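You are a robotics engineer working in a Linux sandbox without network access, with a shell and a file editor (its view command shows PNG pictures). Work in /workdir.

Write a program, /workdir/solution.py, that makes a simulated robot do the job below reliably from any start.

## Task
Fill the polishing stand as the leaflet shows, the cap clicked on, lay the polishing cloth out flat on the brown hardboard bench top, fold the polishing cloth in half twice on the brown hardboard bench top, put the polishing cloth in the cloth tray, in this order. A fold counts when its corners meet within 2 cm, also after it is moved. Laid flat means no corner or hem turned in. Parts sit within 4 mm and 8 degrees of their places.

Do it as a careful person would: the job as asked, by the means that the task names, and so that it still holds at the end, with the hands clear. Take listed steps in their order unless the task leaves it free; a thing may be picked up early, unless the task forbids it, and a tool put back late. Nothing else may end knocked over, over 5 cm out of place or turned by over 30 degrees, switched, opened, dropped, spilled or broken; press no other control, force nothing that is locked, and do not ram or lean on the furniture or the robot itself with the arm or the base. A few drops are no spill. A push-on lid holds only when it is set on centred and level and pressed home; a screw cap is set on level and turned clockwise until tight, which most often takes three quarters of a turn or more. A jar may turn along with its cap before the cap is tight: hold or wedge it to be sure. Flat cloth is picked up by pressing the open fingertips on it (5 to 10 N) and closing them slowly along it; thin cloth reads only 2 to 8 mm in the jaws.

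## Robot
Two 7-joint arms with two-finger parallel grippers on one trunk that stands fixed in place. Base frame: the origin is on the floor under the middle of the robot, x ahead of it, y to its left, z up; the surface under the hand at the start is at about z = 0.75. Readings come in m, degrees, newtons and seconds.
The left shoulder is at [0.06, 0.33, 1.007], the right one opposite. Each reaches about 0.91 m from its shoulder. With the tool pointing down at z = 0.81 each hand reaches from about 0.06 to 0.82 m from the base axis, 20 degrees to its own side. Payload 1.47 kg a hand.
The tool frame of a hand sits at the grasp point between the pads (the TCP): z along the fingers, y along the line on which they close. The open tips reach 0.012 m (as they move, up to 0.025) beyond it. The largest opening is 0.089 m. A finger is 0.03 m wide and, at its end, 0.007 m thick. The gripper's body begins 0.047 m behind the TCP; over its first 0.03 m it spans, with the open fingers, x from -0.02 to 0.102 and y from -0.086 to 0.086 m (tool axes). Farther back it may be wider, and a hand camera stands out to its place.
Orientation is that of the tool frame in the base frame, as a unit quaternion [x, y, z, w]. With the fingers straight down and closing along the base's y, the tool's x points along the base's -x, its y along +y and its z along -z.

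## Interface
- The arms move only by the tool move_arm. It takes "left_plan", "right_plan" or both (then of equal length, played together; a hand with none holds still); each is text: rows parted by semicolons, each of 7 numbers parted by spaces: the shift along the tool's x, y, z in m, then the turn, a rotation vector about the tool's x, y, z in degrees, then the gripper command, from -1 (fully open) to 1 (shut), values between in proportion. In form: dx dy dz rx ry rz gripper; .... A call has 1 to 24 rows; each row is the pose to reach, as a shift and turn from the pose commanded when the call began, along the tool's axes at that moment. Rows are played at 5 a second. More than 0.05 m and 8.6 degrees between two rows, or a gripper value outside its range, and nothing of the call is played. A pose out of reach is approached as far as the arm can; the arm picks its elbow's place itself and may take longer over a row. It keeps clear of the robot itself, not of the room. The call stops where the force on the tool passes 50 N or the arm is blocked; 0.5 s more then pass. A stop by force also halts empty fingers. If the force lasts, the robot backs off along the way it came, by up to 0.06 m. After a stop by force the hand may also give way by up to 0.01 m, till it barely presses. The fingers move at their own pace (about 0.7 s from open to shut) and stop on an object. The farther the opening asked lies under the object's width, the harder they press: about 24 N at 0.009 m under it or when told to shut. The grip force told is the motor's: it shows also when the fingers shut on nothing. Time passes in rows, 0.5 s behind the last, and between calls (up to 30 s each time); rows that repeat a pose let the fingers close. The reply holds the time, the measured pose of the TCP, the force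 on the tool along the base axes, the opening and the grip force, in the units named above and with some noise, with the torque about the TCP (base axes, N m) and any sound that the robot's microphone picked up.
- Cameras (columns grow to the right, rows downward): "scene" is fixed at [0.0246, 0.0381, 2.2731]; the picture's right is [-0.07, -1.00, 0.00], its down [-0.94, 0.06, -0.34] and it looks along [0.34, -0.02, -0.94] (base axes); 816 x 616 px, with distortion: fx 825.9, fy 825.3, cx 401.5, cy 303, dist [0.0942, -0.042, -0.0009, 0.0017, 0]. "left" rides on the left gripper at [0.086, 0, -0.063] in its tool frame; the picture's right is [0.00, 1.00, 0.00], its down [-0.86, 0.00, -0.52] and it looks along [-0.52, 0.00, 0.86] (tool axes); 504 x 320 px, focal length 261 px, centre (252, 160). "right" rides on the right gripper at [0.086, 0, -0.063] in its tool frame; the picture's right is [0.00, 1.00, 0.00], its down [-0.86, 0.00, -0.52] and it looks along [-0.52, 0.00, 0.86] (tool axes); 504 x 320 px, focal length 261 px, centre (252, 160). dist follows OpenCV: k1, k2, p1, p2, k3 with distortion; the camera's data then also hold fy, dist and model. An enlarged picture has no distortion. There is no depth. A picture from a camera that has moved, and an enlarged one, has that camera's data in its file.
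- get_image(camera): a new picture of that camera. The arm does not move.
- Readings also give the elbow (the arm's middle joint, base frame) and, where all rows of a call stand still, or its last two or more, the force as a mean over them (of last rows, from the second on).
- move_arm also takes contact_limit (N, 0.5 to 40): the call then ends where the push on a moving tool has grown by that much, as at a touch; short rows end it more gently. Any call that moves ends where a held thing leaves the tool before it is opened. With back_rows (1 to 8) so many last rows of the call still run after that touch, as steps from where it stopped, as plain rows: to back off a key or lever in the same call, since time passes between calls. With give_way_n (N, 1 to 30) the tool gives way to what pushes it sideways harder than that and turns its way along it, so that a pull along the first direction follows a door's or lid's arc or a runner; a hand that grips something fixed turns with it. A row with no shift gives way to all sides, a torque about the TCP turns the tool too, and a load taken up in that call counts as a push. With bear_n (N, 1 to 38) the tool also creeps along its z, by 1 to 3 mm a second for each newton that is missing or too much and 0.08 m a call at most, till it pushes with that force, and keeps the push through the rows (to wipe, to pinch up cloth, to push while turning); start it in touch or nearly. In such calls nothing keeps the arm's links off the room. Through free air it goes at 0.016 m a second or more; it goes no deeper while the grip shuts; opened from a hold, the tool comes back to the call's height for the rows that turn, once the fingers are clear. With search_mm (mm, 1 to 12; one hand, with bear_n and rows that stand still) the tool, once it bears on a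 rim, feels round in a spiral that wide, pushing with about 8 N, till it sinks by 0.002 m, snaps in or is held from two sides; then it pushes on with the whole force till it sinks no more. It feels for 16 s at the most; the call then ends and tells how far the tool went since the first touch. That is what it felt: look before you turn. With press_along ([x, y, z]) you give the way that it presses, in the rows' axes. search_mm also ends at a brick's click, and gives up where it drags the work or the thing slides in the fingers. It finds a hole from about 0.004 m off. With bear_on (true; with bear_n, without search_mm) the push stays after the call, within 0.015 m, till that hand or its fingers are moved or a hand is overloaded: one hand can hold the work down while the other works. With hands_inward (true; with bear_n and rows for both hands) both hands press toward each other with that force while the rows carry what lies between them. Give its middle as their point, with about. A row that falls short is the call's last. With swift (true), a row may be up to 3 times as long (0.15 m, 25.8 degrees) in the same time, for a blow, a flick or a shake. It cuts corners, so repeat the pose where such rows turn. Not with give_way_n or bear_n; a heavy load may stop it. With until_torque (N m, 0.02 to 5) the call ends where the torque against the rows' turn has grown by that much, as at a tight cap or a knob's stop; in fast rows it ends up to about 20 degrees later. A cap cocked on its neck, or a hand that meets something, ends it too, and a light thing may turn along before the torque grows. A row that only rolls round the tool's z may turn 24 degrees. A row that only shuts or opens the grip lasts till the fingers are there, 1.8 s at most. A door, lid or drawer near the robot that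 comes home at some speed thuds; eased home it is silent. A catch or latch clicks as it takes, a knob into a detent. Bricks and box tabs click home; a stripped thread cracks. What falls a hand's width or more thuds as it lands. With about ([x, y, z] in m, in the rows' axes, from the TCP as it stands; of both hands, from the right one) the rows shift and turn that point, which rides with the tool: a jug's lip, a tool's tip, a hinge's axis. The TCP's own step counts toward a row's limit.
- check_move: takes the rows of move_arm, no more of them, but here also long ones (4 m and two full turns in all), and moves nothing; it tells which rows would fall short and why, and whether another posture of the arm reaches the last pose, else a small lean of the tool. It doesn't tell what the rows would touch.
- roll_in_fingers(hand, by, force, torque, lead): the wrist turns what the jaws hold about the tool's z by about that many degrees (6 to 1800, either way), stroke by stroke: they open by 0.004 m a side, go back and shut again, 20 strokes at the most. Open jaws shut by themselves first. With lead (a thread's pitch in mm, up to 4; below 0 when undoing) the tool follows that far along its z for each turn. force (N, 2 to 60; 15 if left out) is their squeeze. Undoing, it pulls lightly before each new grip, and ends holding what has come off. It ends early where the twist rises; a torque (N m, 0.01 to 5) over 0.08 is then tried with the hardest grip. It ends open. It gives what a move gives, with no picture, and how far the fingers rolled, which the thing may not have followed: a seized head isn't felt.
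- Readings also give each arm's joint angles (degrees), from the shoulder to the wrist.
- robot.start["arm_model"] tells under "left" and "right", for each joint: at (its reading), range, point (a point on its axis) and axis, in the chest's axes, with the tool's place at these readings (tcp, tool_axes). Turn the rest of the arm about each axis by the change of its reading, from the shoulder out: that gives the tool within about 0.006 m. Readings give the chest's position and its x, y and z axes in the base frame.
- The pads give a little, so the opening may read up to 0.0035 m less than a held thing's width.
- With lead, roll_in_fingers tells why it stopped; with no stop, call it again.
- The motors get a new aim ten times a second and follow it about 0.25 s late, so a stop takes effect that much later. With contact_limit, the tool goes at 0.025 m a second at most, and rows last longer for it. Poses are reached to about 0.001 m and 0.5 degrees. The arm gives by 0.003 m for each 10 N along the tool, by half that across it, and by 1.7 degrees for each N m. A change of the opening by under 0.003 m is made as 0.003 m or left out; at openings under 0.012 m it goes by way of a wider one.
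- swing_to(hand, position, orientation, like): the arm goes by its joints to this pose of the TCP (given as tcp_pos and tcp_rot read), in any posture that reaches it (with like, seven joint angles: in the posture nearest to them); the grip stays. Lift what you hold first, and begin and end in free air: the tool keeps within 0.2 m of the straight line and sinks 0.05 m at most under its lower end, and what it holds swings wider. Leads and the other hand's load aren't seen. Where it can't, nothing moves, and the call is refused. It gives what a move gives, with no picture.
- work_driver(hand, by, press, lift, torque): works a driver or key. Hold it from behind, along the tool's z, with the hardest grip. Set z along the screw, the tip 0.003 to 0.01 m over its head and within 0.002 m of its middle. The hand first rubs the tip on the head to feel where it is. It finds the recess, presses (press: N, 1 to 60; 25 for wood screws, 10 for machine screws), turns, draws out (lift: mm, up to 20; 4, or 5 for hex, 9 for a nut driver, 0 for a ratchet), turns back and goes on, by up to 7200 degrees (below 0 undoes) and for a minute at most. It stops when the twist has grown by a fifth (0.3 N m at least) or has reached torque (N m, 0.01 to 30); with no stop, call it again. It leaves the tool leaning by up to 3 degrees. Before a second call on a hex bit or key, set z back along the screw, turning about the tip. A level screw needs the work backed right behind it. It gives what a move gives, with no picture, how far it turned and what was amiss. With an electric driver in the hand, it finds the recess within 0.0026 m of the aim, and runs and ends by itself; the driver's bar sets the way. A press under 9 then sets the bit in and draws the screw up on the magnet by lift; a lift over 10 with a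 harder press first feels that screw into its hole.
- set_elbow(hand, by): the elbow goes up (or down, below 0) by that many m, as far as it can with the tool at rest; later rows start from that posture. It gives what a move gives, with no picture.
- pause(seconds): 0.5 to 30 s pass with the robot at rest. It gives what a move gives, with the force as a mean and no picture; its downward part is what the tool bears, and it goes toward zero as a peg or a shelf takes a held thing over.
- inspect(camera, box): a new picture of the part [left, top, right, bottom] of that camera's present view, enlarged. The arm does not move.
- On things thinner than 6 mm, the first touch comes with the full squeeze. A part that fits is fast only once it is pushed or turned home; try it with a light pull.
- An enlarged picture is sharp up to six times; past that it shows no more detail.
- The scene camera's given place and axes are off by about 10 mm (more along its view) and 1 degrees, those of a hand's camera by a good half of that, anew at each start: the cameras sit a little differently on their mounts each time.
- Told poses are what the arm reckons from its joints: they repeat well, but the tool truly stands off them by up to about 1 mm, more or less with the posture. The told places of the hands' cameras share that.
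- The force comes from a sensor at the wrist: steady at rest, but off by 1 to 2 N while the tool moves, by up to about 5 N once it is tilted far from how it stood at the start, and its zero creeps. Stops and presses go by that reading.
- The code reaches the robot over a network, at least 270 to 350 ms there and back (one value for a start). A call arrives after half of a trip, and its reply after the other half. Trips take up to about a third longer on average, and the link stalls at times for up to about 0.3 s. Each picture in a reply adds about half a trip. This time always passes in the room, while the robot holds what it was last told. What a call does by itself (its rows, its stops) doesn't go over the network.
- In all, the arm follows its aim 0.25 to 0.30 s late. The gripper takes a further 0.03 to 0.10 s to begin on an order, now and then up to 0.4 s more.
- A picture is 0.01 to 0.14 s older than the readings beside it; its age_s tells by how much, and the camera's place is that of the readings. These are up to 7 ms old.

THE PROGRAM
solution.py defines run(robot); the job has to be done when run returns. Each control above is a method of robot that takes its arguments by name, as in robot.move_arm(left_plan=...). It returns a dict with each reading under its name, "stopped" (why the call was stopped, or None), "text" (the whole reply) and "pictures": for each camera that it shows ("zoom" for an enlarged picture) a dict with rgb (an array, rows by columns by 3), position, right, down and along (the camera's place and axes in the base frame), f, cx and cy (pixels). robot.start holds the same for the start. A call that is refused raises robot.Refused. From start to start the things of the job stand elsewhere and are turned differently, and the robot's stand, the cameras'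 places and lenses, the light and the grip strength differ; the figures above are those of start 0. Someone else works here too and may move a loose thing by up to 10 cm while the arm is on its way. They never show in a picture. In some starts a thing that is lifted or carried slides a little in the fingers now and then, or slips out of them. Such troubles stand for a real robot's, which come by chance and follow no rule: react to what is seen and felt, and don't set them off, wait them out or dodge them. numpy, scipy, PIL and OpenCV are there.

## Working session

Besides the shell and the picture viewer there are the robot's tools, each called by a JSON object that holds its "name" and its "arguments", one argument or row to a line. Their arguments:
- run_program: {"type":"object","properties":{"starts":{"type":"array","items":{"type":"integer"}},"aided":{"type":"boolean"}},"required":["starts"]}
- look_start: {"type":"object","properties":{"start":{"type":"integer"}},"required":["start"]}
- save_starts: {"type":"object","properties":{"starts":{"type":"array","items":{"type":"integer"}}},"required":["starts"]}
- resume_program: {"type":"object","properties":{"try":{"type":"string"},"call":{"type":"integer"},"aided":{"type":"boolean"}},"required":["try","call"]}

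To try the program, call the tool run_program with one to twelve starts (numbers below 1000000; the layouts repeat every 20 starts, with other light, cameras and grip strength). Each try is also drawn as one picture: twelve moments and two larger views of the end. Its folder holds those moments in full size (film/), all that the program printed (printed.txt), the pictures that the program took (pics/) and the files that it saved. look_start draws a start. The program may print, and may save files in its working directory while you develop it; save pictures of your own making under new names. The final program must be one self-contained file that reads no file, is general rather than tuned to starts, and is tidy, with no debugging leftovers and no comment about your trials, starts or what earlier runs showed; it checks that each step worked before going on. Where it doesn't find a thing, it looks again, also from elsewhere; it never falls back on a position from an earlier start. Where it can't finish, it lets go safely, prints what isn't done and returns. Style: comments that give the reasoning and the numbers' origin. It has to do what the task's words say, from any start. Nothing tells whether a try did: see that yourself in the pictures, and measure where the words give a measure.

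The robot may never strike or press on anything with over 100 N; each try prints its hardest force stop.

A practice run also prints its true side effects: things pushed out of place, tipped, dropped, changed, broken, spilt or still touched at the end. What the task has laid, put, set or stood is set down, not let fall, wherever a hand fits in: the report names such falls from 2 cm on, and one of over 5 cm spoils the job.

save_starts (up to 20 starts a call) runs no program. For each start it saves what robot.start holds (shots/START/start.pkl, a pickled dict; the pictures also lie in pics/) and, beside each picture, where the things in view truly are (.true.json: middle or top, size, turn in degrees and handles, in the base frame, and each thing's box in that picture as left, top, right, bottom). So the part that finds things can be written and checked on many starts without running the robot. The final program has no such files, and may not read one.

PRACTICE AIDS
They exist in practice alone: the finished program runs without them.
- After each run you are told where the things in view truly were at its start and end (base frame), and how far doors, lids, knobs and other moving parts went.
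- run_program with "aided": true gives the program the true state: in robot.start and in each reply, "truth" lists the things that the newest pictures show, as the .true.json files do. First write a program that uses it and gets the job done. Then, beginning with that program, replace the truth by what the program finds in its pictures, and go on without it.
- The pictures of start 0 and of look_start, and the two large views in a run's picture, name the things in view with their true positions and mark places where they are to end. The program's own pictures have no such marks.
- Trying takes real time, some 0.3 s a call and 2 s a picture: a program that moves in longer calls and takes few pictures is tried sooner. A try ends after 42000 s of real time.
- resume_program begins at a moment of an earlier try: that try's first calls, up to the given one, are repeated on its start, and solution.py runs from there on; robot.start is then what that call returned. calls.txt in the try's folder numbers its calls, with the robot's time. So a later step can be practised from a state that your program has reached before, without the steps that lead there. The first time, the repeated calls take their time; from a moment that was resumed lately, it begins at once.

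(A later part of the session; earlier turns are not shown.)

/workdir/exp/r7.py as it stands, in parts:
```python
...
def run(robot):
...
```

```bash
cd /workdir && cat src/20_camera.py
```

```text
# ----------------------------------------------------------------------------
# Pictures
# ----------------------------------------------------------------------------


# The hand camera in the tool frame, from the robot's description: its place,
# and its right, down and along axes as columns.
CAMERA_PLACE = np.array([0.0865, 0.0, -0.0633])
CAMERA_AXES = np.array([[0.0, -0.856, -0.517], [1.0, 0.0, 0.0], [0.0, -0.517, 0.856]])


class View:
    """A hand camera's picture.

    `mount` corrects the camera's told pose: a shift in m and a rotation
    vector in radians, both along the camera's own axes. `bench` is the
    bench's colour as this camera showed it before, if known.
    """

    def __init__(self, picture, mount=np.zeros(6), opening=OPEN, bench=None):
        self.rgb = np.ascontiguousarray(picture["rgb"], np.uint8)
        self.f, self.centre = float(picture["f"]), np.array([picture["cx"], picture["cy"]], float)
        self.told_place = np.array(picture["position"], float)
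        axes = np.array([picture["right"], picture["down"], picture["along"]], float).T
        self.told_axes = Rotation.from_matrix(axes).as_matrix()
        R = Rotation.from_matrix(self.told_axes @ CAMERA_AXES.T).as_matrix()
        self.tool = frame(self.told_place - R @ CAMERA_PLACE, R)
        self.opening, self.masks = opening, {}
        self.bench = bench_colour(self.rgb, bench)
        self.correct(mount)

    @cached_property
    def tone(self):
        """Log ratios of red and of blue to green, and log green, each less the bench's.

        Measured against the bench they hardly change with exposure or colour cast.
        """
        rgb = cv2.GaussianBlur(self.rgb.astype(np.float32), (0, 0), 0.7)
        r, g, b = cv2.split(np.log((rgb + 6) / (self.bench + 6)))
        return np.dstack([r - g, b - g, g])

    def mask(self, colour):
        if colour not in self.masks:
            self.masks[colour] = self.classify(colour)
        return self.masks[colour]

    def classify(self, colour):
        """1.0 where the picture has this colour; the bounds lie between the things' measured tones."""
        r, b, g = cv2.split(self.tone)
        yellowness = -(r + b)
        # In full sun red and green clip, and yellow shows only as a lack of blue.
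        lit = self.rgb[..., :2].min(axis=2).astype(np.float32)
        pale = (lit > 240) * np.clip((lit - self.rgb[..., 2] - 12) / 30, 0, 1)
        rules = {
            "bench": lambda: (np.hypot(r - 0.03, b + 0.02) < 0.14) & (yellowness < 0.1) & (g > -0.9) & (g < 0.3),
            "brown": lambda: (r > 0.11 - 0.1 * np.minimum(g, 0)) & (b > -0.11 - 0.85 * r),
            "white": lambda: (r < -0.12) & (b > 0.02) & (b < 0.36) & (yellowness < 0.2) & (g > -0.3),
            "green": lambda: (r < -0.52) & (b < 0.08),
            "blue": lambda: (r < -0.5) & (b > 0.22) & (yellowness > 0.03),
            "navy": lambda: (b > 0.33) & (yellowness < 0.03),
            "yellow": lambda: np.maximum((yellowness > 0.33) & (r > np.interp(g, [-0.3, 0], [-0.3, -0.42])), pale),
            "wood": lambda: (yellowness > 0.1) & (yellowness < 0.36) & (b < 0.07),
            "grey": lambda: (r < -0.15) & (b > 0.12) & (np.abs(yellowness) < 0.15) & (g < 0.25),
        }
        return rules[colour]().astype(np.float32)

    @cached_property
    def clear(self):
        """1.0 where the hand's own fingers do not hide the scene."""
        clear = np.ones(self.rgb.shape[:2], np.float32)
        for low, high in finger_boxes(self.opening):
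            self.fill(clear, moved(self.tool, box_corners(low, high)), 0.0)
        return cv2.erode(clear, np.ones((5, 5), np.uint8))

    def without(self, things):
        """A copy in which all that these things cover counts as unseen."""
        view = copy.copy(self)
        view.clear = self.clear.copy()
        for thing in things:
            if np.all((moved(thing.T, thing.shape.points) - self.place) @ self.axes[:, 2] > 0.01):
                view.clear *= 1 - cv2.dilate(thing.shape.silhouette(self, thing.T), np.ones((3, 3), np.uint8))
        return view

    def besides(self, colour):
        """A copy in which all of a colour counts as unseen."""
        view = copy.copy(self)
        view.clear = self.clear * (1 - cv2.dilate(self.mask(colour), np.ones((3, 3), np.uint8)))
        return view

    def fill(self, image, points, value):
        """Paint the convex outline of points in space."""
        pixels = np.clip(self.project(points), -5000, 5000)
        cv2.fillConvexPoly(image, cv2.convexHull(np.round(pixels * 8).astype(np.int32)), value, shift=3)
        return image

    def correct(self, mount):
        self.place = self.told_place + self.told_axes @ mount[:3]
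        self.axes = self.told_axes @ Rotation.from_rotvec(mount[3:6]).as_matrix()

    def project(self, points):
        """Pixel indices of points; the told centre counts from the first pixel's corner."""
        local = (np.asarray(points, float) - self.place) @ self.axes
        return self.f * local[..., :2] / np.maximum(local[..., 2:], 1e-4) + self.centre - 0.5

    def rays(self, pixels):
        flat = (np.asarray(pixels, float) + 0.5 - self.centre) / self.f
        return np.concatenate([flat, np.ones_like(flat[..., :1])], -1) @ self.axes.T

    def on_plane(self, pixels, z):
        rays = self.rays(pixels)
        return self.place + rays * ((z - self.place[2]) / np.minimum(rays[..., 2:], -1e-3))

    def sees(self, points, margin=2):
        """Which points are in the picture and not behind a finger."""
        uv = self.project(points)
        rows, columns = self.rgb.shape[:2]
        inside = ((uv[..., 0] >= margin) & (uv[..., 0] <= columns - 1 - margin)
                  & (uv[..., 1] >= margin) & (uv[..., 1] <= rows - 1 - margin))
        u, v = np.moveaxis(np.where(inside[..., None], uv, 0).round().astype(int), -1, 0)
        return inside & (self.clear[v, u] > 0)

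    def sample(self, image, points):
        """Values of `image` where a 2-D array of points appears."""
        uv = self.project(points).astype(np.float32)
        return cv2.remap(image, uv[..., 0], uv[..., 1], cv2.INTER_LINEAR, borderMode=cv2.BORDER_CONSTANT)


class Chart:
    """A raster on a level plane: rows run along the base's x, columns along y."""

    def __init__(self, low, high, cell):
        self.low, self.cell = np.array(low, float), cell
        self.shape = tuple(np.ceil((np.array(high) - self.low) / cell).astype(int) + 1)

    def points(self, z):
        i, j = np.indices(self.shape)
        return np.stack([self.low[0] + i * self.cell, self.low[1] + j * self.cell, np.full(self.shape, z)], -1)

    def place(self, pixels):
        """Base x, y of OpenCV's (column, row) pairs."""
        return self.low + np.asarray(pixels, float)[..., ::-1] * self.cell

    def pixel(self, xy):
        return ((np.asarray(xy, float)[..., :2] - self.low) / self.cell)[..., ::-1]

    def lookup(self, image, xy):
        index = self.pixel(xy)[..., ::-1]
        return ndimage.map_coordinates(image, np.moveaxis(index, -1, 0), order=1, mode="nearest")


def camera_pose(place, yaw, pitch=CAMERA_LEAN):
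    """The tool pose that puts the hand's camera at `place`."""
    R = tool(yaw, pitch)
    return np.asarray(place, float) - R @ CAMERA_PLACE, R


def aimed_pose(target, yaw, pitch, distance):
    """The tool pose from which the hand's camera looks straight at `target`."""
    return camera_pose(target - distance * tool(yaw, pitch) @ CAMERA_AXES[:, 2], yaw, pitch)


def bench_colour(image, known=None):
    """The bench's colour in a picture: the commonest reddish brown, or the one like `known`."""
    rgb = image[::4, ::4].reshape(-1, 3).astype(np.float32) + 1
    red, blue = np.log(rgb[:, 0] / rgb[:, 1]), np.log(rgb[:, 2] / rgb[:, 1])
    brown = (red > 0.15) & (red < 0.6) & (blue > -0.5) & (blue < 0.0) & (rgb[:, 1] > 45)
    if known is not None:
        # The wood and the cloth are yellower than the bench at any exposure.
        brown &= np.abs(red + blue - math.log(known[0] * known[2] / known[1] ** 2)) < 0.07
    if brown.sum() < 100:
        return np.array([175.0, 125.0, 100.0], np.float32) if known is None else known
    for _ in range(3):
        near = np.hypot(red - np.median(red[brown]), blue - np.median(blue[brown])) < 0.12
        brown = brown & near if (brown & near).any() else brown
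    return np.median(rgb[brown], axis=0)


def bench_grain(view, chart, z):
    """The bench's mottling laid out on the chart, and where it is to be trusted."""
    tone = view.tone
    plain = cv2.erode(view.mask("bench"), np.ones((5, 5), np.uint8))
    points = chart.points(z)
    weight = (view.sample(plain, points) > 0.99).astype(np.float32)
    grey = view.sample(np.ascontiguousarray(tone[..., 2] + 0.3 * (tone[..., 0] + tone[..., 1])), points)

    def smooth(sigma):
        return (cv2.GaussianBlur(grey * weight, (0, 0), sigma)
                / np.maximum(cv2.GaussianBlur(weight, (0, 0), sigma), 1e-3))

    # Shadows move with the arm. Their edges are far stronger than the grain.
    grain = smooth(1.0) - smooth(4.0)
    strong = np.abs(grain) > 5 * np.median(np.abs(grain[weight > 0])) + 0.01 if weight.any() else weight > 0
    weight *= 1 - cv2.dilate(strong.astype(np.uint8), np.ones((7, 7), np.uint8))
    return grain * weight, weight


def grain_matches(views, z, reach):
    """Pixels of pairs of views that show the same spot of the bench."""
    middle = np.mean([v.on_plane(v.centre, z)[:2] for v in views], axis=0)
    chart = Chart(middle - 0.3, middle + 0.3, 0.0015)
    grains = [bench_grain(v, chart, z) for v in views]
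    half, matches = 18, []
    grid = range(half + reach, min(chart.shape) - half - reach, 26)
    for a in range(len(views)):
        for b in range(a + 1, len(views)):
            spots = []
            for i in grid:
                for j in grid:
                    patch = np.s_[i - half:i + half + 1, j - half:j + half + 1]
                    if min(grains[a][1][patch].mean(), grains[b][1][patch].mean()) < 0.8:
                        continue
                    around = grains[b][0][i - half - reach:i + half + reach + 1, j - half - reach:j + half + reach + 1]
                    score = cv2.matchTemplate(around, grains[a][0][patch], cv2.TM_CCOEFF_NORMED)
                    _, best, _, (x, y) = cv2.minMaxLoc(score)
                    if best > 0.5 and 0 < x < 2 * reach and 0 < y < 2 * reach:
                        spots.append([[j, i], [j + x - reach + peak_shift(*score[y, x - 1:x + 2]),
                                               i + y - reach + peak_shift(*score[y - 1:y + 2, x])]])
            if spots:
                xy = chart.place(spots)
                points = np.dstack([xy, np.full(xy.shape[:2], z)])
                matches.append((a, b, views[a].project(points[:, 0]), views[b].project(points[:, 1])))
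    return matches


def peak_shift(before, best, after):
    """Where a parabola through three samples peaks, from the middle one."""
    return 0.5 * (before - after) / min(before - 2 * best + after, -1e-9)


def fit_mount(views, z, doubt=0.01):
    """The camera's error of mounting and the bench's height, from views turned every way.

    With the right figures, all views put a spot of the bench at one place.
    Returns them with the number of matches that agree within a millimetre.
    `doubt` is by how much the given height may be off.
    """
    x, agreed = np.zeros(7), 0
    # The shift and the turn are what the robot's description allows for.
    expected = np.r_[[0.005] * 3, [0.01] * 3, doubt]

    def misfit(x, matches):
        for v in views:
            v.correct(x)
        return np.concatenate([(views[a].on_plane(p, z + x[6]) - views[b].on_plane(q, z + x[6]))[:, :2]
                               for a, b, p, q in matches])

    for reach, scale in ((14, 0.002), (4, 0.0006)):
        matches = grain_matches(views, z + x[6], reach)
        if not matches:
            break
        x = optimize.least_squares(lambda x: np.r_[misfit(x, matches).ravel() / scale, x / expected],
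                                   x, loss="cauchy", x_scale=expected).x
        agreed = int((np.linalg.norm(misfit(x, matches), axis=1) < 0.001).sum())
    return x[:6], z + x[6], agreed


def polyline(corners, spacing, closed=True):
    """Points along straight edges, clear of the corners, and their directions."""
    corners = np.asarray(corners, float)
    points, tangents = [], []
    for a, b in zip(corners, np.roll(corners, -1, axis=0) if closed else corners[1:]):
        count = max(1, round(np.linalg.norm(b - a) / spacing))
        points.append(a + np.outer((np.arange(count) + 0.5) / count, b - a))
        tangents.append(np.tile(unit(b - a), (count, 1)))
    return np.concatenate(points), np.concatenate(tangents)


def circle(xy, radius, z, count=24):
    angle = np.arange(count) * 2 * np.pi / count
    return np.c_[xy[0] + radius * np.cos(angle), xy[1] + radius * np.sin(angle), np.full(count, z)]


def rectangle(xy, half_x, half_y, z):
    return np.array([[xy[0] + a * half_x, xy[1] + b * half_y, z] for a, b in ((-1, -1), (1, -1), (1, 1), (-1, 1))])


def join(edges):
    return tuple(np.concatenate(column) for column in zip(*edges))


def find_edges(view, points, tangents, reach):
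    """The strongest step of colour within `reach` m across each point of a model's edge.

    Returns where it lies, the direction across it, and its strength.
    """
    pixels = view.project(points)
    along = view.project(points + 1e-4 * tangents) - pixels
    across = along[:, ::-1] * [1, -1] / np.maximum(np.linalg.norm(along, axis=1, keepdims=True), 1e-9)
    span = max(2.0, reach * view.f / np.median((points - view.place) @ view.axes[:, 2]))
    steps = np.arange(-math.ceil(2 * span) - 3, math.ceil(2 * span) + 4) / 2
    uv = (pixels[:, None] + steps[None, :, None] * across[:, None]).astype(np.float32)
    image = cv2.GaussianBlur(view.rgb.astype(np.float32), (0, 0), 0.7)
    profile = cv2.remap(image, uv[..., 0], uv[..., 1], cv2.INTER_LINEAR, borderMode=cv2.BORDER_REPLICATE)
    slope, steps = np.linalg.norm(profile[:, 4:] - profile[:, :-4], axis=2), steps[2:-2]
    peak = (slope[:, 1:-1] >= slope[:, :-2]) & (slope[:, 1:-1] > slope[:, 2:])
    merit = peak * np.sqrt(slope[:, 1:-1]) * np.exp(-0.5 * (steps[1:-1] / span) ** 2)
    row, k = np.arange(len(points)), merit.argmax(axis=1) + 1
    before, best, after = slope[row, k - 1], slope[row, k], slope[row, k + 1]
    offset = steps[k] + 0.25 * (before - after) / np.minimum(before - 2 * best + after, -1e-6)
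    strength = np.where(peak[row, k - 1], best, 0.0)
    return pixels + np.where(strength > 0, offset, 0.0)[:, None] * across, across, strength
```

```bash
cd /workdir && cat src/30_shapes.py
```

```text
# ----------------------------------------------------------------------------
# The rigid things, and how they are found
# ----------------------------------------------------------------------------


class Shape:
    """A thing's model about the middle of its foot.

    solids: convex point clouds whose outlines are looked for. marks: level
    outlines on top of it. symmetry: the turn in degrees that changes nothing.
    """

    def __init__(self, name, colour, solids, marks, symmetry):
        self.name, self.colour, self.solids, self.marks, self.symmetry = name, colour, solids, marks, symmetry
        self.points = np.concatenate(solids)
        self.height = self.points[:, 2].max()
        self.width = 2 * self.points[:, 1].max()

    @cached_property
    def cloud(self):
        """Points about 4 mm apart on the thing's surface, to keep the hand clear of."""
        clouds = [self.points] + [mark - [0, 0, drop] for mark in self.marks
                                  for drop in np.arange(0, mark[0, 2], 0.008)]
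        for solid in self.solids:
            steps = [np.linspace(low, high, math.ceil((high - low) / 0.004) + 1)
                     for low, high in zip(solid.min(axis=0), solid.max(axis=0))]
            grid = np.stack(np.meshgrid(*steps), -1).reshape(-1, 3)
            faces = spatial.ConvexHull(solid).equations
            depth = -(grid @ faces[:, :3].T + faces[:, 3]).max(axis=1)
            clouds.append(grid[(depth > -0.001) & (depth < 0.002)])
        return np.concatenate(clouds)

    def edges(self, view, T):
        """Points and directions, in the thing's own frame, of the edges that the view shows."""
        spacing = max(0.003, self.width / 40)
        hulls = [cv2.convexHull(view.project(moved(T, s)).astype(np.float32), returnPoints=False)[:, 0]
                 for s in self.solids]
        outlines = [view.project(moved(T, s[hull])).astype(np.float32) for s, hull in zip(self.solids, hulls)]
        edges = []
        for k, (solid, hull) in enumerate(zip(self.solids, hulls)):
            points, tangents = polyline(solid[hull], spacing)
            keep = [all(cv2.pointPolygonTest(other, (float(u), float(v)), True) < -1
                        for j, other in enumerate(outlines) if j != k)
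                    for u, v in view.project(moved(T, points))]
            edges.append((points[keep], tangents[keep]))
        eye = moved(np.linalg.inv(T), view.place)
        edges += [polyline(mark, spacing) for mark in self.marks if eye[2] > mark[0, 2] + 0.01]
        points, tangents = join(edges)
        seen = view.sees(moved(T, points))
        return points[seen], tangents[seen]

    def silhouette(self, view, T):
        image = np.zeros(view.rgb.shape[:2], np.float32)
        for solid in self.solids:
            view.fill(image, moved(T, solid), 1.0)
        return image


class Thing:
    """A shape and where it was last seen."""

    def __init__(self, shape, T):
        self.shape, self.T = shape, T

    @property
    def middle(self):
        return moved(self.T, [0, 0, self.shape.height / 2])

    @property
    def cloud(self):
        return moved(self.T, self.shape.cloud)

    @property
    def tilt(self):
        return math.degrees(math.acos(np.clip(self.T[2, 2], -1, 1)))

    @property
    def upended(self):
        """The pose that has foot and top changed over."""
        return self.T @ frame([0, 0, self.shape.height], turn([1, 0, 0], 180))


def lathe(*profile, xy=(0.0, 0.0)):
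    """A round solid from pairs of radius and height."""
    return np.concatenate([circle(xy, radius, z) for radius, z in profile])


def bar(colour):
    return Shape(colour + " bar", colour, [box_corners([-0.0123, -0.0123, 0.0], [0.0123, 0.0123, 0.06])],
                 [rectangle([0, 0], 0.0121, 0.0121, 0.06)], 90)


# Sizes in m, triangulated from calibrated hand camera pictures.
BARS = [bar(colour) for colour in ("brown", "white", "green", "blue")]     # the leaflet's order
WHEEL = Shape("felt wheel", "white", [lathe((0.0152, 0.0), (0.017, 0.002), (0.017, 0.018), (0.0152, 0.02))],
              [circle([0, 0], 0.004, 0.02, 12)], 0)
BOTTLE = Shape("bottle", "navy", [lathe((0.0195, 0.002), (0.0195, 0.063), (0.017, 0.070), (0.011, 0.077)),
                                  lathe((0.0087, 0.078), (0.0087, 0.091))], [], 0)
CAP = Shape("cap", "yellow", [lathe((0.012, 0.0), (0.012, 0.017))], [], 0)

# The stand's own frame has the pockets behind (+x), the ring on the right (-y).
PLATE_TOP, BLOCK_TOP, RING_TOP, PEG_TOP = 0.008, 0.030, 0.032, 0.038
POCKETS = [(0.032, y) for y in (0.090, 0.048, 0.006, -0.036)]               # in the order of BARS
PEGS = [(-0.034, y) for y in (0.081, 0.027, -0.027, -0.081)]
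RING = (0.030, -0.084)
STAND = Shape("stand", "wood",
              [box_corners([-0.0595, -0.1145, 0.002], [0.0595, 0.1145, 0.0075]),
               box_corners([0.011, -0.057, PLATE_TOP], [0.053, 0.111, BLOCK_TOP]),
               lathe((0.0245, PLATE_TOP), (0.0245, RING_TOP), xy=RING)],
              [rectangle([0.032, 0.027], 0.021, 0.084, BLOCK_TOP), circle(RING, 0.0245, RING_TOP)]
              + [rectangle(xy, 0.0145, 0.0145, BLOCK_TOP) for xy in POCKETS]
              + [circle(xy, 0.0026, PEG_TOP - 0.001, 12) for xy in PEGS], 360)
TRAY_FLOOR = 0.004
TRAY_HALF, TRAY_TOP = 0.115, 0.030
TRAY = Shape("tray", "grey", [np.concatenate([lathe((0.008, 0.002), (0.008, TRAY_TOP), xy=xy) for xy in
                                              rectangle([0, 0], TRAY_HALF - 0.008, TRAY_HALF - 0.008, 0)])], [], 90)


def fit_pose(shape, T, views, slack, reaches=(0.004, 0.002, 0.001), axes=None):
    """Refine a thing's pose until its model's edges lie on the pictures'.

    `slack` tells how far it may shift (m) along and turn (radians) about each
    of `axes`, the base's by default. Returns the pose and the share of the
    model's edge that is found where it should be.
    """
    slack = np.asarray(slack, float)
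    free = slack > 0
    axes = np.eye(3) if axes is None else axes
    pivot = moved(T, [0, 0, shape.height / 2])

    def pose(x):
        step = np.zeros(6)
        step[free] = x * slack[free]
        R = Rotation.from_rotvec(axes @ step[3:]).as_matrix()
        return frame(pivot + axes @ step[:3] - R @ pivot, R) @ T

    def misfit(x, found):
        now = pose(x)
        return np.concatenate([((view.project(moved(now, points)) - pixels) * across).sum(axis=1)
                               for view, points, pixels, across, _ in found])

    x = np.zeros(free.sum())
    for reach in reaches:
        found, now = [], pose(x)
        for view in views:
            points, tangents = shape.edges(view, now)
            if len(points) > 5:
                found.append((view, points, *find_edges(view, moved(now, points), tangents @ now[:3, :3].T, reach)))
        if not found:
            return T, 0.0
        # Steps of colour under 12 grey levels are grain; from 36 on they count in full.
        weight = np.clip((np.concatenate([entry[4] for entry in found]) - 12) / 24, 0, 1)
        pixel = np.mean([view.f / np.linalg.norm(view.place - pivot) for view, *_ in found])
        scale = max(0.6, 0.4 * reach * pixel)
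        for _ in range(4):
            error = misfit(x, found)
            J = np.array([(misfit(x + 1e-3 * e, found) - error) / 1e-3 for e in np.eye(len(x))]).T
            w = weight / (scale ** 2 + error ** 2)
            x = x - np.linalg.solve(J.T @ (J * w[:, None]) + np.eye(len(x)), J.T @ (w * error) + x)
    return pose(x), float(np.mean(weight * (np.abs(misfit(x, found)) < max(1.0, 0.0008 * pixel))))


ON_BENCH = (0.01, 0.01, 0, 0, 0, 0.3)       # slack of a thing that rests on a level top
ANYHOW = (0.01, 0.01, 0.01, 0.3, 0.3, 0.3)  # and of one that has fallen on other things


def colour_match(shape, T, views):
    """How much of the thing's outline has its colour, less how much of the strip round it has."""
    inside, around = [], []
    for view in views:
        body, mask = shape.silhouette(view, T), view.mask(shape.colour)
        core = cv2.erode(body, np.ones((3, 3), np.uint8)) * view.clear > 0
        strip = (cv2.dilate(body, np.ones((11, 11), np.uint8)) - cv2.dilate(body, np.ones((5, 5), np.uint8)))
        if core.sum() > min(0.5 * body.sum(), 4000) > 10:
            inside.append(mask[core].mean())
            around.append(mask[strip > 0].mean())
    return float(np.mean(inside) - np.mean(around)) if inside else 0.0


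def votes(views, colour, chart, z):
    """For each cell at height z, the share of the views that show the colour there."""
    points = chart.points(z)
    seen = sum(view.sample(view.clear, points) for view in views)
    return sum(view.sample(view.mask(colour) * view.clear, points) for view in views) / np.maximum(seen, 1.5)


def peaks(score, chart, least, apart, count):
    """The best places of a chart, at least `apart` from each other."""
    score, places = score.copy(), []
    while len(places) < count and score.max() > least:
        i, j = np.unravel_index(score.argmax(), score.shape)
        places.append(chart.place([j, i]))
        cv2.circle(score, (int(j), int(i)), round(apart / chart.cell), -1.0, -1)
    return places


def disc_mean(image, chart, outer, inner=0.0):
    n = math.ceil(outer / chart.cell)
    radius = np.hypot(*np.mgrid[-n:n + 1, -n:n + 1]) * chart.cell
    kernel = ((radius <= outer) & (radius >= inner)).astype(np.float32)
    return cv2.filter2D(image, -1, kernel / kernel.sum())


def best_pose(shape, guesses, views, slack=ON_BENCH, reaches=(0.004, 0.002, 0.001), axes=None):
    """The best fit from several first guesses, rated by edges and colour alike."""
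    fits = [fit_pose(shape, T, views, slack, reaches, axes) for T in guesses]
    T, edges = max(fits, key=lambda fit: fit[1])
    return T, math.sqrt(edges * max(colour_match(shape, T, views), 0.0))


def nearest_views(views, point, count=3):
    showing = [view for view in views if view.sees(np.asarray(point), 12)]
    return sorted(showing, key=lambda view: np.linalg.norm(view.place - point))[:count]


def find_standing(shape, views, chart, z, within, count):
    """Poses and ratings of upright parts: columns of the colour with none round their tops."""
    top = min(shape.height - 0.003, 0.06)
    levels = [votes(views, shape.colour, chart, z + h) for h in (0.35 * top, top)]
    radius = shape.width / 2
    score = (disc_mean(np.minimum(*levels), chart, 0.8 * radius)
             - disc_mean(levels[1], chart, 1.4 * radius + 0.008, 1.4 * radius + 0.002))
    found = []
    for xy in peaks(score * within, chart, 0.15, shape.width, count):
        yaws = range(0, shape.symmetry, 22) if shape.symmetry else [0]
        found.append(best_pose(shape, [frame(at(xy, z), turn(UP, yaw)) for yaw in yaws],
                               nearest_views(views, at(xy, z + top))))
    return found


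def fallen_poses(shape, middle, tilts):
    """First guesses for a part that lies or leans about a middle; only the bottle's ends differ."""
    return [frame(middle, turn(UP, yaw) @ turn([0, 1, 0], tilt)) @ frame([0, 0, -shape.height / 2])
            for tilt in tilts for yaw in range(0, 180 if tilt == 90 and shape is not BOTTLE else 360,
                                               20 if tilt == 90 else 60 if tilt else 360)]


def find_fallen(shape, views, chart, z, within, count):
    """Poses and ratings of parts that lie on the bench or on other things: lone spots of the colour."""
    heights = min(shape.width, shape.height) / 2 + np.arange(0.002, 0.04, 0.007)
    reach = math.hypot(shape.width, shape.height) / 2
    scores = [disc_mean(level, chart, 0.4 * shape.width) - disc_mean(level, chart, reach + 0.008, reach)
              for level in (votes(views, shape.colour, chart, z + height) for height in heights)]
    found = []
    for xy in peaks(np.max(scores, axis=0) * within, chart, 0.3, reach, count):
        # A tall spot scores at several heights; its middle is at the middle one.
        column = np.array([chart.lookup(score, xy[None])[0] for score in scores])
        middle = at(xy, z + heights[column > 0.9 * column.max()].mean())
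        found.append(best_pose(shape, fallen_poses(shape, middle, (90, 25)), nearest_views(views, middle, 4), ANYHOW))
    return found


def find_fixture(shape, views, chart, z, within):
    """Pose and rating of the stand or the tray: a rectangle of its colour on the bench."""
    colour = votes(views, shape.colour, chart, z + 0.015) * within
    half = shape.points[:, :2].max(axis=0)
    n = math.ceil((np.linalg.norm(half) + 0.02) / chart.cell)
    offsets = np.stack(np.mgrid[-n:n + 1, -n:n + 1], -1) * chart.cell
    options = []
    for yaw in range(0, min(shape.symmetry, 180), 5):
        beyond = (np.abs(offsets @ turn(UP, yaw)[:2, :2]) - half).max(axis=-1)
        inside, around = beyond < 0, (beyond > 0.004) & (beyond < 0.02)
        score = cv2.filter2D(colour, -1, (inside / inside.sum() - 0.5 * around / around.sum()).astype(np.float32),
                             borderType=cv2.BORDER_CONSTANT)
        options.append((score.max(), yaw, peaks(score, chart, -1.0, 0.1, 1)[0]))
    _, yaw, xy = max(options, key=lambda option: option[0])
    guesses = [frame(at(xy, z), turn(UP, yaw + flip)) for flip in ((0, 180) if shape.symmetry > 180 else (0,))]
    return best_pose(shape, guesses, nearest_views(views, at(xy, z), 4), reaches=(0.01, 0.005, 0.002, 0.001))
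```

```bash
cd /workdir && for n in 3 4 5 6 7; do echo "=== $n"; sed '/^right mount/,$d' runs/018_start$n/log.txt | grep -v "TRUTH\|^  check\|^stand\|^calibrate\|  base\|  hold\|inserted\|  down\|  held\|carried None\|File\|Traceback\|    ^\|^$\|  found .* 0\.[5-9]. tilt 0" | cut -c1-110 | awk '{k=$1" "$2" "$3; if(k!=p)print; p=k}' | tail -n +2 | head -${N:-52} | tail -n 38; done 2>&1 | cut -c1-105
```

```text
=== 3
SURVEY t=206
  refit brown bar 0.67 [0.5649 0.5352 0.7579] [-2.1744 -0.9323 -4.0787]
  refit white bar 0.74 [0.5651 0.4936 0.7584] [ 0.2691 -0.6994 -1.1657]
  refit green bar 0.77 [0.5656 0.4517 0.7577] [ 0.2796 -1.5306 -2.6771]
  refit blue bar 0.75 [0.5659 0.4099 0.7577] [ 0.3943 -1.3474 -2.055 ]
  refit felt wheel 0.00 [0.4931 0.5264 0.7568] [-6.3469 -0.1309 -1.5651]
  refit bottle 0.00 [0.5653 0.3601 0.7589] [ 1.0381 -1.659   0.578 ]
  found felt wheel [0.4632 0.5019 0.7662] 0.91 tilt 18
== right felt wheel 261.1
  examined felt wheel [0.4631 0.5023 0.7657] 0.88 tilt 19
  refit felt wheel 0.91 [0.4669 0.5025 0.7562] [ 0.5392 -0.0149  0.    ]
  righting room 0.0111 pitch -30
== right felt wheel 298.2
  examined felt wheel [0.6363 0.4063 0.7853] 0.18 tilt 64
SURVEY t=316
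  refit brown bar 0.65 [0.5648 0.5352 0.7579] [-0.0141 -0.0287 -0.0661]
  refit white bar 0.71 [0.5649 0.4935 0.7584] [-0.0431 -0.0476 -0.0099]
  refit green bar 0.74 [0.5654 0.4516 0.7579] [-0.1277 -0.1666  0.2224]
  refit blue bar 0.74 [0.5658 0.41   0.7578] [0.0045 0.0816 0.1825]
  refit felt wheel 0.09 [0.5    0.5288 0.7565] [ 0.6387  2.2865 -1.7859]
  refit bottle 0.00 [0.5655 0.3602 0.7583] [ 1.3376 -1.6039 -0.0403]
  found felt wheel [0.8831 0.2522 0.7603] 0.43 tilt 0
== felt wheel 4 372.0
  refit felt wheel 0.95 [0.4333 0.5709 0.7503] [0.5068 0.8299 0.    ]
== felt wheel 5 397.6
  refit felt wheel 0.96 [0.3992 0.4006 0.7503] [-0.0857  0.2902  0.    ]
  searched None None [-0.1434  1.476  -1.0866] [-2.5 -0.3  5.9]
  refit felt wheel 0.89 [0.4975 0.4748 0.7594] [-1.3529  1.7618  1.0619]
== felt wheel 6 440.7
  refit felt wheel 0.90 [0.302  0.6373 0.7503] [ 0.1899 -0.3673  0.    ]
SURVEY t=453
  refit brown bar 0.66 [0.5655 0.5346 0.7581] [0.7872 0.3349 0.2695]
  refit white bar 0.74 [0.5638 0.4929 0.7585] [0.4842 0.1935 0.1028]
  refit green bar 0.74 [0.5624 0.451  0.7582] [0.192  0.2725 0.216 ]
  refit blue bar 0.74 [0.5612 0.4092 0.7579] [ 0.2938 -0.0047  0.0583]
  refit felt wheel 0.84 [0.4986 0.5275 0.7593] [ 0.5261 -1.2448  0.5864]
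  refit bottle 0.00 [0.5573 0.3597 0.7591] [-0.124  -1.415   0.7978]
  found felt wheel [0.6313 0.3758 0.7877] 0.47 tilt 52
=== 4
  refit felt wheel 0.96 [0.453  0.2543 0.7494] [-0.1106 -0.1814  0.    ]
== felt wheel 6 261.8
  refit felt wheel 0.98 [0.3826 0.4018 0.7494] [-0.2476  0.0358  0.    ]
== felt wheel 7 288.9
  refit felt wheel 0.95 [0.6229 0.231  0.7494] [-0.3041  0.0059  0.    ]
  searched stopped in row 3 (left hand): it sank and bears again, or is held from two sides; the commande
  refit felt wheel 0.85 [0.6004 0.3119 0.7585] [-0.522   0.3115  1.0853]
== bottle 8 319.8
  refit bottle 0.10 [0.3516 0.619  0.7494] [-2.0891 -4.1233  0.    ]
SURVEY t=327
  refit brown bar 0.71 [0.668  0.4813 0.7562] [-0.9134 -0.0004 -1.9961]
  refit white bar 0.80 [0.6671 0.4407 0.757 ] [-0.3002 -0.8257 -1.5742]
  refit green bar 0.83 [0.6675 0.3969 0.7563] [ 1.1821 -0.76   -3.5967]
  refit blue bar 0.78 [0.6675 0.3549 0.7566] [ 0.0376 -1.3669 -1.5743]
  refit felt wheel 0.83 [0.6007 0.4731 0.7572] [-0.4026  0.4886 -1.1221]
  refit bottle 0.00 [0.6655 0.3063 0.7579] [ 0.8504 -1.9591  0.4664]
  found bottle [0.3531 0.5881 0.7744] 0.49 tilt 96
== right bottle 366.9
  examined bottle [0.3509 0.588  0.7686] 0.52 tilt 89
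  refit bottle 0.79 [0.3512 0.5384 0.7679] [ 0.2452 -4.051   0.    ]
  righting room 0.0567 pitch 30
== bottle 8 421.5
  refit bottle 0.58 [0.3737 0.5718 0.7494] [-6.3494 -8.1979  0.    ]
  refit bottle 0.43 [0.3731 0.5706 0.7494] [-0.5634 -1.1903  0.    ]
  refit bottle 0.35 [0.3727 0.5701 0.7494] [-0.4142 -0.5597  0.    ]
SURVEY t=437
  refit brown bar 0.71 [0.6679 0.4813 0.7564] [-0.0126 -0.1082  0.214 ]
  refit white bar 0.79 [0.6669 0.4405 0.7571] [-0.0791 -0.3026  0.1041]
  refit green bar 0.83 [0.6674 0.3972 0.7565] [-0.0373  0.1444  0.2221]
  refit blue bar 0.77 [0.6674 0.355  0.7567] [-0.0291 -0.0101  0.1304]
  refit felt wheel 0.84 [0.6006 0.473  0.7573] [-0.0212 -0.2234  0.1735]
  refit bottle 0.00 [0.6654 0.3063 0.7578] [ 0.8182 -2.0213  0.3789]
== bottle 8 476.4
  refit bottle 0.40 [0.3763 0.5736 0.7494] [ 5.5252 -3.9441  0.    ]
  refit bottle 0.37 [0.375  0.5701 0.7494] [-1.3324 -3.5824  0.    ]
  refit bottle 0.30 [0.3791 0.5782 0.7494] [2.7903 4.5255 0.    ]
SURVEY t=501
  refit brown bar 0.71 [0.668  0.4811 0.7565] [ 0.0539 -0.0068  0.1129]
=== 5
  refit green bar 0.00 [0.6156 0.3507 0.7534] [-1.8716 -0.2056 -5.0558]
  refit blue bar 0.00 [0.6163 0.3089 0.7552] [-1.1063  0.0544 -3.1807]
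  refit felt wheel 0.08 [0.5518 0.4238 0.7585] [ 0.241  -2.2386  0.0741]
  refit bottle 0.00 [0.6148 0.258  0.7554] [-0.4907 -2.8681 -2.9902]
== brown bar 0 222.5
  refit brown bar 0.84 [0.4766 0.1353 0.7504] [ 0.4936 -0.4795  0.    ]
   STOP call 100 stopped in row 9 (left hand): the held thing left the tool; the commanded pose is now th
  carried stopped in row 9 (left hand): the held thing left the tool; the commanded pose is now the measu
SURVEY t=251
  refit brown bar 0.00 [0.6172 0.4407 0.7545] [-0.485   5.7354 -3.8841]
  refit white bar 0.06 [0.6154 0.3972 0.7548] [-2.1568  4.3108 -3.6401]
  refit green bar 0.00 [0.6164 0.3514 0.7522] [-1.1136  0.4729 -6.1797]
  refit blue bar 0.00 [0.6163 0.3087 0.7551] [-1.1845 -0.2381 -3.3291]
  refit felt wheel 0.08 [0.5518 0.4237 0.7587] [ 0.157  -2.3043  0.3374]
  refit bottle 0.00 [0.6146 0.2577 0.7547] [-0.8353 -3.2419 -3.7319]
  found brown bar [0.5326 0.2053 0.7671] 0.72 tilt 86
== right brown bar 288.9
  examined brown bar [0.5331 0.206  0.766 ] 0.73 tilt 84
  refit brown bar 0.85 [0.5094 0.1876 0.7626] [-0.0182 -0.3645  0.    ]
  righting room 0.0117 pitch -15
== right brown bar 345.3
  examined brown bar [0.4814 0.1614 0.7573] 0.80 tilt 82
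  refit brown bar 0.00 [0.4721 0.1331 0.7533] [-0.6215  0.1774  0.    ]
SURVEY t=381
  refit brown bar 0.00 [0.6125 0.4355 0.762 ] [-5.284   0.4443  3.5798]
  refit white bar 0.09 [0.6153 0.397  0.7554] [-2.3827  3.9953 -3.0355]
  refit green bar 0.00 [0.6158 0.3493 0.7545] [-1.8398 -1.7253 -3.8926]
  refit blue bar 0.00 [0.6167 0.3049 0.7524] [-0.8721 -4.1488 -5.9635]
  refit felt wheel 0.08 [0.5451 0.4264 0.756 ] [-6.578   0.2482 -2.4256]
  refit bottle 0.00 [0.6147 0.2581 0.7552] [-0.761  -2.9315 -3.2312]
  found brown bar [0.5739 0.1237 0.7638] 0.81 tilt 92
== right brown bar 419.5
  examined brown bar [0.5744 0.1246 0.7618] 0.82 tilt 88
  refit brown bar 0.90 [0.5684 0.0954 0.7609] [0.3058 0.0975 0.    ]
  righting room 0.0169 pitch -15
== right brown bar 480.8
  examined brown bar [0.4809 0.1411 0.7588] 0.83 tilt 84
  refit brown bar 0.56 [0.4709 0.1122 0.7555] [ 0.7596 -1.0503  0.    ]
=== 6
== felt wheel 5 210.9
  refit felt wheel 0.97 [0.4851 0.4924 0.7495] [-0.0992  0.0055  0.    ]
  searched stopped in row 3 (left hand): it sank and bears again, or is held from two sides; the commande
  refit felt wheel 0.87 [0.6017 0.5737 0.7585] [-0.2277  0.4142  0.9433]
== felt wheel 6 240.5
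  refit felt wheel 0.96 [0.4992 0.6866 0.7495] [-0.4725 -0.9968  0.    ]
== felt wheel 7 268.1
  refit felt wheel 0.94 [0.5254 0.6111 0.7495] [-0.0731 -0.4046  0.    ]
== bottle 8 294.9
  refit bottle 0.66 [0.3599 0.3569 0.7495] [0.3192 0.0984 0.    ]
  searched stopped in row 3 (left hand): it sank and bears again, or is held from two sides; the commande
  refit bottle 0.68 [0.6648 0.4604 0.7583] [-0.241  -2.9853  0.7818]
== cap 9 327.7
  refit cap 0.97 [0.6562 0.7555 0.7495] [ 0.1167 -0.0669  0.    ]
  gapes [ 0.      2.3922 85.162 ]
  refit cap 0.91 [0.6559 0.7556 0.7495] [-0.3628  0.107   0.    ]
  SABOTAGE cap 19 24 [0.6605 0.515  0.8984]
SURVEY t=356
  refit brown bar 0.76 [0.6678 0.6375 0.7576] [-1.0884 -0.6521 -0.5081]
  refit white bar 0.79 [0.6674 0.5956 0.7581] [-0.6616 -2.4104 -1.6745]
  refit green bar 0.82 [0.6681 0.5522 0.7575] [-0.3379 -1.973  -1.7052]
  refit blue bar 0.40 [0.6673 0.5125 0.7579] [-0.9386 -0.6553 -1.5679]
  refit felt wheel 0.87 [0.6016 0.6277 0.7587] [0.3951 0.0469 0.2967]
  refit bottle 0.65 [0.666  0.4616 0.7587] [0.6722 1.4438 0.4163]
  refit cap 0.00 [0.6706 0.4611 0.8368] [ 4.5166 -0.5097  0.5437]
  found cap [0.5299 0.102  0.7544] 0.62 tilt 32
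== right cap 395.0
  examined cap [0.5292 0.0986 0.7585] 0.54 tilt 22
  refit cap 0.38 [0.5271 0.1004 0.7506] [-4.1329 -0.6119  0.    ]
SURVEY t=442
  refit brown bar 0.75 [0.6678 0.6374 0.7573] [ 0.087   0.0039 -0.351 ]
  refit white bar 0.80 [0.6674 0.5954 0.7577] [ 0.0722  0.0305 -0.3802]
  refit green bar 0.81 [0.668  0.552  0.7573] [ 0.0142 -0.037  -0.1688]
  refit blue bar 0.39 [0.6674 0.5121 0.7576] [-0.9012 -0.8964 -1.8712]
  refit felt wheel 0.85 [0.6015 0.6275 0.7585] [ 0.0641  0.1142 -0.2249]
  refit bottle 0.66 [0.666  0.4612 0.7587] [-0.1103 -0.1875 -0.0606]
  refit cap 0.00 [0.6707 0.4607 0.8363] [ 4.6986 -0.5662  0.1244]
  found cap [0.5479 0.0969 0.7531] 0.61 tilt 34
=== 7
== felt wheel 7 261.2
  refit felt wheel 0.93 [0.314  0.4723 0.7505] [ 0.6207 -0.5236  0.    ]
== bottle 8 297.1
  refit bottle 0.73 [0.3671 0.5372 0.7505] [-0.0382 -0.0959  0.    ]
  refit bottle 0.80 [0.3673 0.537  0.7505] [ 0.2265 -0.1909  0.    ]
  SABOTAGE bottle 14 18 [0.5222 0.4719 0.8837]
SURVEY t=317
  refit brown bar 0.67 [0.5649 0.6311 0.757 ] [-0.4308 -0.0776 -2.6397]
  refit white bar 0.79 [0.5644 0.5891 0.7579] [-0.0234 -0.5828 -0.844 ]
  refit green bar 0.81 [0.5652 0.5475 0.7575] [ 0.8786 -1.305  -2.7068]
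  refit blue bar 0.72 [0.5639 0.5054 0.7578] [-0.3059 -1.6013 -2.7675]
  refit felt wheel 0.86 [0.4974 0.6229 0.7583] [ 0.7773  0.2886 -0.4859]
  refit bottle 0.00 [0.5631 0.456  0.7599] [ 0.047  -2.3208  1.4393]
  found bottle [0.5318 0.529  0.7803] 0.43 tilt 26
== right bottle 370.9
  examined bottle [0.5306 0.5258 0.7854] 0.51 tilt 99
  refit bottle 0.55 [0.5269 0.4808 0.7922] [ 0.689  -0.2526  0.    ]
SURVEY t=408
  refit brown bar 0.68 [0.5649 0.6312 0.7568] [-0.0074  0.249  -0.2278]
  refit white bar 0.81 [0.5645 0.5891 0.7577] [ 0.1272  0.1465 -0.1758]
  refit green bar 0.79 [0.5652 0.5474 0.7573] [ 0.0438  0.057  -0.2439]
  refit blue bar 0.73 [0.5639 0.5068 0.7578] [ 0.0107  1.5318 -0.0565]
  refit felt wheel 0.85 [0.4975 0.623  0.7579] [ 0.0794  0.2318 -0.4625]
  refit bottle 0.00 [0.563  0.4555 0.7594] [-0.0226 -2.6572  0.8902]
  found bottle [0.5335 0.5259 0.7861] 0.43 tilt 94
== right bottle 462.2
  examined bottle [0.5314 0.5262 0.7861] 0.46 tilt 98
  refit bottle 0.55 [0.5268 0.4809 0.7922] [ 0.4036 -0.456   0.    ]
SURVEY t=501
  refit brown bar 0.67 [0.565  0.6309 0.7571] [ 0.0106 -0.3535  0.3756]
  refit white bar 0.80 [0.5645 0.589  0.758 ] [-0.0691 -0.1443  0.2891]
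  refit green bar 0.80 [0.5652 0.5474 0.7577] [-0.0573 -0.0538  0.4285]
  refit blue bar 0.72 [0.5639 0.5068 0.7581] [-0.0588 -0.0528  0.2784]
  refit felt wheel 0.86 [0.4976 0.6228 0.7583] [ 0.085  -0.2308  0.3829]
  refit bottle 0.00 [0.5629 0.4557 0.7598] [-0.2107 -2.501   1.3191]
  found bottle [0.526  0.4906 0.7979] 0.41 tilt 23
== right bottle 538.5
  examined bottle [0.5269 0.4907 0.7909] 0.42 tilt 14
```

```bash
cd /workdir && grep -H "left the tool" runs/01[0-8]_start*/log.txt | grep "carried" | cut -c1-70 | awk -F/ '{print $2}' | uniq -c; echo; sed '/^right mount/,$d' runs/018_start5/log.txt | grep -v "TRUTH\|^  check\|^stand\|^calibrate\|  base\|refit .* 0\.0[0-9] \|  found .* 0\.[5-9]. tilt 0" | cut -c1-130 | sed -n 1,62p
```

```text
      1 018_start10
      1 018_start3
      2 018_start5

leaflet [ 0.7   -0.02   0.728  0.4  ]
== right cap 45.4
  examined cap [0.489  0.396  0.7578] 0.95 tilt 179
  refit cap 0.69 [0.4889 0.3926 0.7663] [-0.0976 -3.2288  0.    ]
  down [-0.1179 -0.1669  0.0342]
  held 0.0237 [ 0.  -0.4  0.1]
  righting room 0.0000 pitch -60
  carried None 0.0237 [0.5991 0.573  0.7944]
== right cap 112.1
  examined cap [0.5777 0.5812 0.7651] 0.74 tilt 108
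  refit cap 0.80 [0.5809 0.5792 0.7677] [-3.8367  1.8667  0.    ]
  down [0.1659 0.599  0.8896]
  held 0.0237 [ 0.3 -0.2  0.3]
  righting room 0.0299 pitch -0
  carried None 0.0237 [0.5822 0.5757 0.7931]
== right cap 145.9
  examined cap [0.5798 0.5841 0.7625] 0.51 tilt 94
  refit cap 0.59 [0.5743 0.5855 0.7632] [1.7914 5.7263 0.    ]
  down [-0.5318 -0.9458 -0.1573]
  held 0.0168 [0.1 0.  0.1]
SURVEY t=181
== brown bar 0 222.5
  refit brown bar 0.84 [0.4766 0.1353 0.7504] [ 0.4936 -0.4795  0.    ]
  refit brown bar 0.85 [0.4769 0.1349 0.7504] [ 0.3037 -0.3872  0.    ]
  down [ 0.1717  0.4844 -0.5128]
  held 0.0253 [ 0.  -0.3  0.4]
  hold 0.70 [-1.1559 -0.3161  0.    ] 2.099950402576823e-18
   STOP call 100 stopped in row 9 (left hand): the held thing left the tool; the commanded pose is now the measured one
  carried stopped in row 9 (left hand): the held thing left the tool; the commanded pose is now the measured one 0.0 [0.5191 0.222
SURVEY t=251
  found brown bar [0.5326 0.2053 0.7671] 0.72 tilt 86
== right brown bar 288.9
  examined brown bar [0.5331 0.206  0.766 ] 0.73 tilt 84
  refit brown bar 0.85 [0.5094 0.1876 0.7626] [-0.0182 -0.3645  0.    ]
  down [ 0.6265  0.1746 -0.1315]
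  held 0.0253 [ 0.1 -0.3  0.1]
  righting room 0.0117 pitch -15
  carried None 0.0253 [0.4761 0.1437 0.8024]
== right brown bar 345.3
  examined brown bar [0.4814 0.1614 0.7573] 0.80 tilt 82
SURVEY t=381
  found brown bar [0.5739 0.1237 0.7638] 0.81 tilt 92
== right brown bar 419.5
  examined brown bar [0.5744 0.1246 0.7618] 0.82 tilt 88
  refit brown bar 0.90 [0.5684 0.0954 0.7609] [0.3058 0.0975 0.    ]
  down [ 0.1653 -0.6047  0.1358]
  held 0.0253 [ 0.7 -0.2 -0.1]
  righting room 0.0169 pitch -15
  carried None 0.0253 [0.482  0.1451 0.7996]
== right brown bar 480.8
  examined brown bar [0.4809 0.1411 0.7588] 0.83 tilt 84
  refit brown bar 0.56 [0.4709 0.1122 0.7555] [ 0.7596 -1.0503  0.    ]
  down [0.235  0.2275 0.3118]
  held 0.0248 [ 0.1 -0.6  0.4]
  righting room 0.0123 pitch 30
  carried None 0.0248 [0.4576 0.1482 0.7957]
== brown bar 0 529.1
  refit brown bar 0.72 [0.4755 0.1422 0.7504] [-4.4945  2.176   0.    ]
  refit brown bar 0.76 [0.4757 0.142  0.7504] [ 0.1871 -0.147   0.    ]
  down [-0.1926  0.471  -0.1128]
  held 0.0248 [ 0.5 -0.2  0.1]
  hold 0.46 [-1.0993  0.0808  0.    ] -9.541265876780965e-19
```

```bash
cd /workdir && sed '/^right mount/,$d' runs/018_start5/log.txt | grep -v "TRUTH\|^  check\|^stand\|^calibrate\|  base\|refit .* 0\.0[0-9] \|  found .* 0\.[5-9]. tilt 0\|  down\|  held\|  hold\|carried None\|inserted" | cut -c1-110 | sed -n '44,120p' | grep -v "refit .* 0\.[6-9]. "; ls runs/018_start5/pics | head -80 | tr '\n' ' '; cat dev/seq.py
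```

```text
  searched None None [ 1.1956  0.1921 -0.4012] [1.  0.6 6.6]
== green bar 2 605.6
== blue bar 3 637.3
== felt wheel 4 668.6
  refit felt wheel 0.59 [0.3852 0.1549 0.7504] [0.0343 0.1778 0.    ]
== felt wheel 5 703.1
== felt wheel 6 732.3
   STOP call 307 stopped in row 8 (left hand): the held thing left the tool; the commanded pose is now the mea
  carried stopped in row 8 (left hand): the held thing left the tool; the commanded pose is now the measured o
SURVEY t=751
== felt wheel 6 793.4
== felt wheel 7 841.1
== bottle 8 872.4
  searched stopped in row 3 (left hand): it sank and bears again, or is held from two sides; the commanded pos
  refit bottle 0.59 [0.6178 0.26   0.7571] [ 1.4773 -3.0459 -1.2648]
== cap 9 904.1
  gapes [ 0.     13.0935 77.4537]
  refit cap 0.56 [0.5837 0.5878 0.7504] [ 1.4072 -2.5346  0.    ]
SURVEY t=937
== cap 9 977.0
  gapes [  0.      56.8807 116.0052]
== right cap 989.2
  examined cap [0.5809 0.5869 0.7613] 0.79 tilt 170
  refit cap 0.55 [0.5803 0.5879 0.7697] [-1.742   1.8599  0.    ]
SURVEY t=1021
== cap 9 1077.3
000_left.json 000_left.png 000_right.json 000_right.png 000_scene.json 000_scene.png 005_left.json 005_left.png 007_left.json 007_left.png 010_left.json 010_left.png 013_left.json 013_left.png 015_left.json 015_left.png 018_left.json 018_left.png 020_left.json 020_left.png 023_left.json 023_left.png 025_left.json 025_left.png 028_left.json 028_left.png 031_left.json 031_left.png 033_left.json 033_left.png 036_left.json 036_left.png 042_left.json 042_left.png 055_left.json 055_left.png 058_left.json 058_left.png 060_left.json 060_left.png 064_left.json 064_left.png 075_left.json 075_left.png 078_left.json 078_left.png 081_left.json 081_left.png 084_left.json 084_left.png 094_left.json 094_left.png 096_left.json 096_left.png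 098_left.json 098_left.png 101_left.json 101_left.png 103_left.json 103_left.png 105_left.json 105_left.png 108_left.json 108_left.png 110_left.json 110_left.png 112_left.json 112_left.png 115_left.json 115_left.png 118_left.json 118_left.png 121_left.json 121_left.png 124_left.json 124_left.png 129_left.json 129_left.png 131_left.json 131_left.png import sys,re
for n in sys.argv[2:]:
    L=open('runs/%s_start%s/log.txt'%(sys.argv[1],n)).read().split('\n'); s=[]
    for i,l in enumerate(L):
        if l.startswith('LOOK'):
            m=re.search(r'LOOK (\w+) t=(\d+) n=\d+ r=(\d+) area ([\d.]+)',l)
            s.append('%s%d%s'%({'spread':'S','gather':'G','comb':'C','pull':'P','recentre':'R','fold':'F','heap':'H','turn1':'T','turn2':'T','stow':'W','again':'A','swivel':'T'}.get(m[1],m[1]),round(100*float(m[4])),'*' if 'flat True' in l else '')+('@%s'%m[3] if m[1] in('heap','fold','stow') else ''))
    print(n,' '.join(s))
```

```bash
cd /workdir && python3 - <<'E'
import glob,cv2,numpy as np,re
def m(run,ids):
    F={int(re.search(r'(\d+)_left',f)[1]):f for f in glob.glob('runs/%s/pics/*_left.png'%run)}
    K=sorted(F); out=[]
    for i in ids:
        k=min(K,key=lambda k:abs(k-i)); im=cv2.imread(F[k]); cv2.putText(im,'%s %d'%(run[-6:],k),(4,14),0,0.5,(255,255,255),1); out.append(im)
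    return out
import pickle
R=pickle.load(open('runs/018_start5/rec.pkl','rb')); print([q['n'] for q in R][30:75])
a=m('018_start5',[124,131,138,141,143,146])
cv2.imwrite('/tmp/m.png',np.vstack([np.hstack(a[:3]),np.hstack(a[3:])]))
E
```

```text
[89, 91, 93, 96, 99, 103, 105, 107, 109, 111, 113, 115, 117, 119, 121, 123, 125, 127, 130, 139, 141, 143, 147, 151, 153, 155, 157, 159, 161, 163, 165, 167, 169, 171, 173, 175, 179, 187, 189, 191, 194, 206, 209, 212, 215]
```

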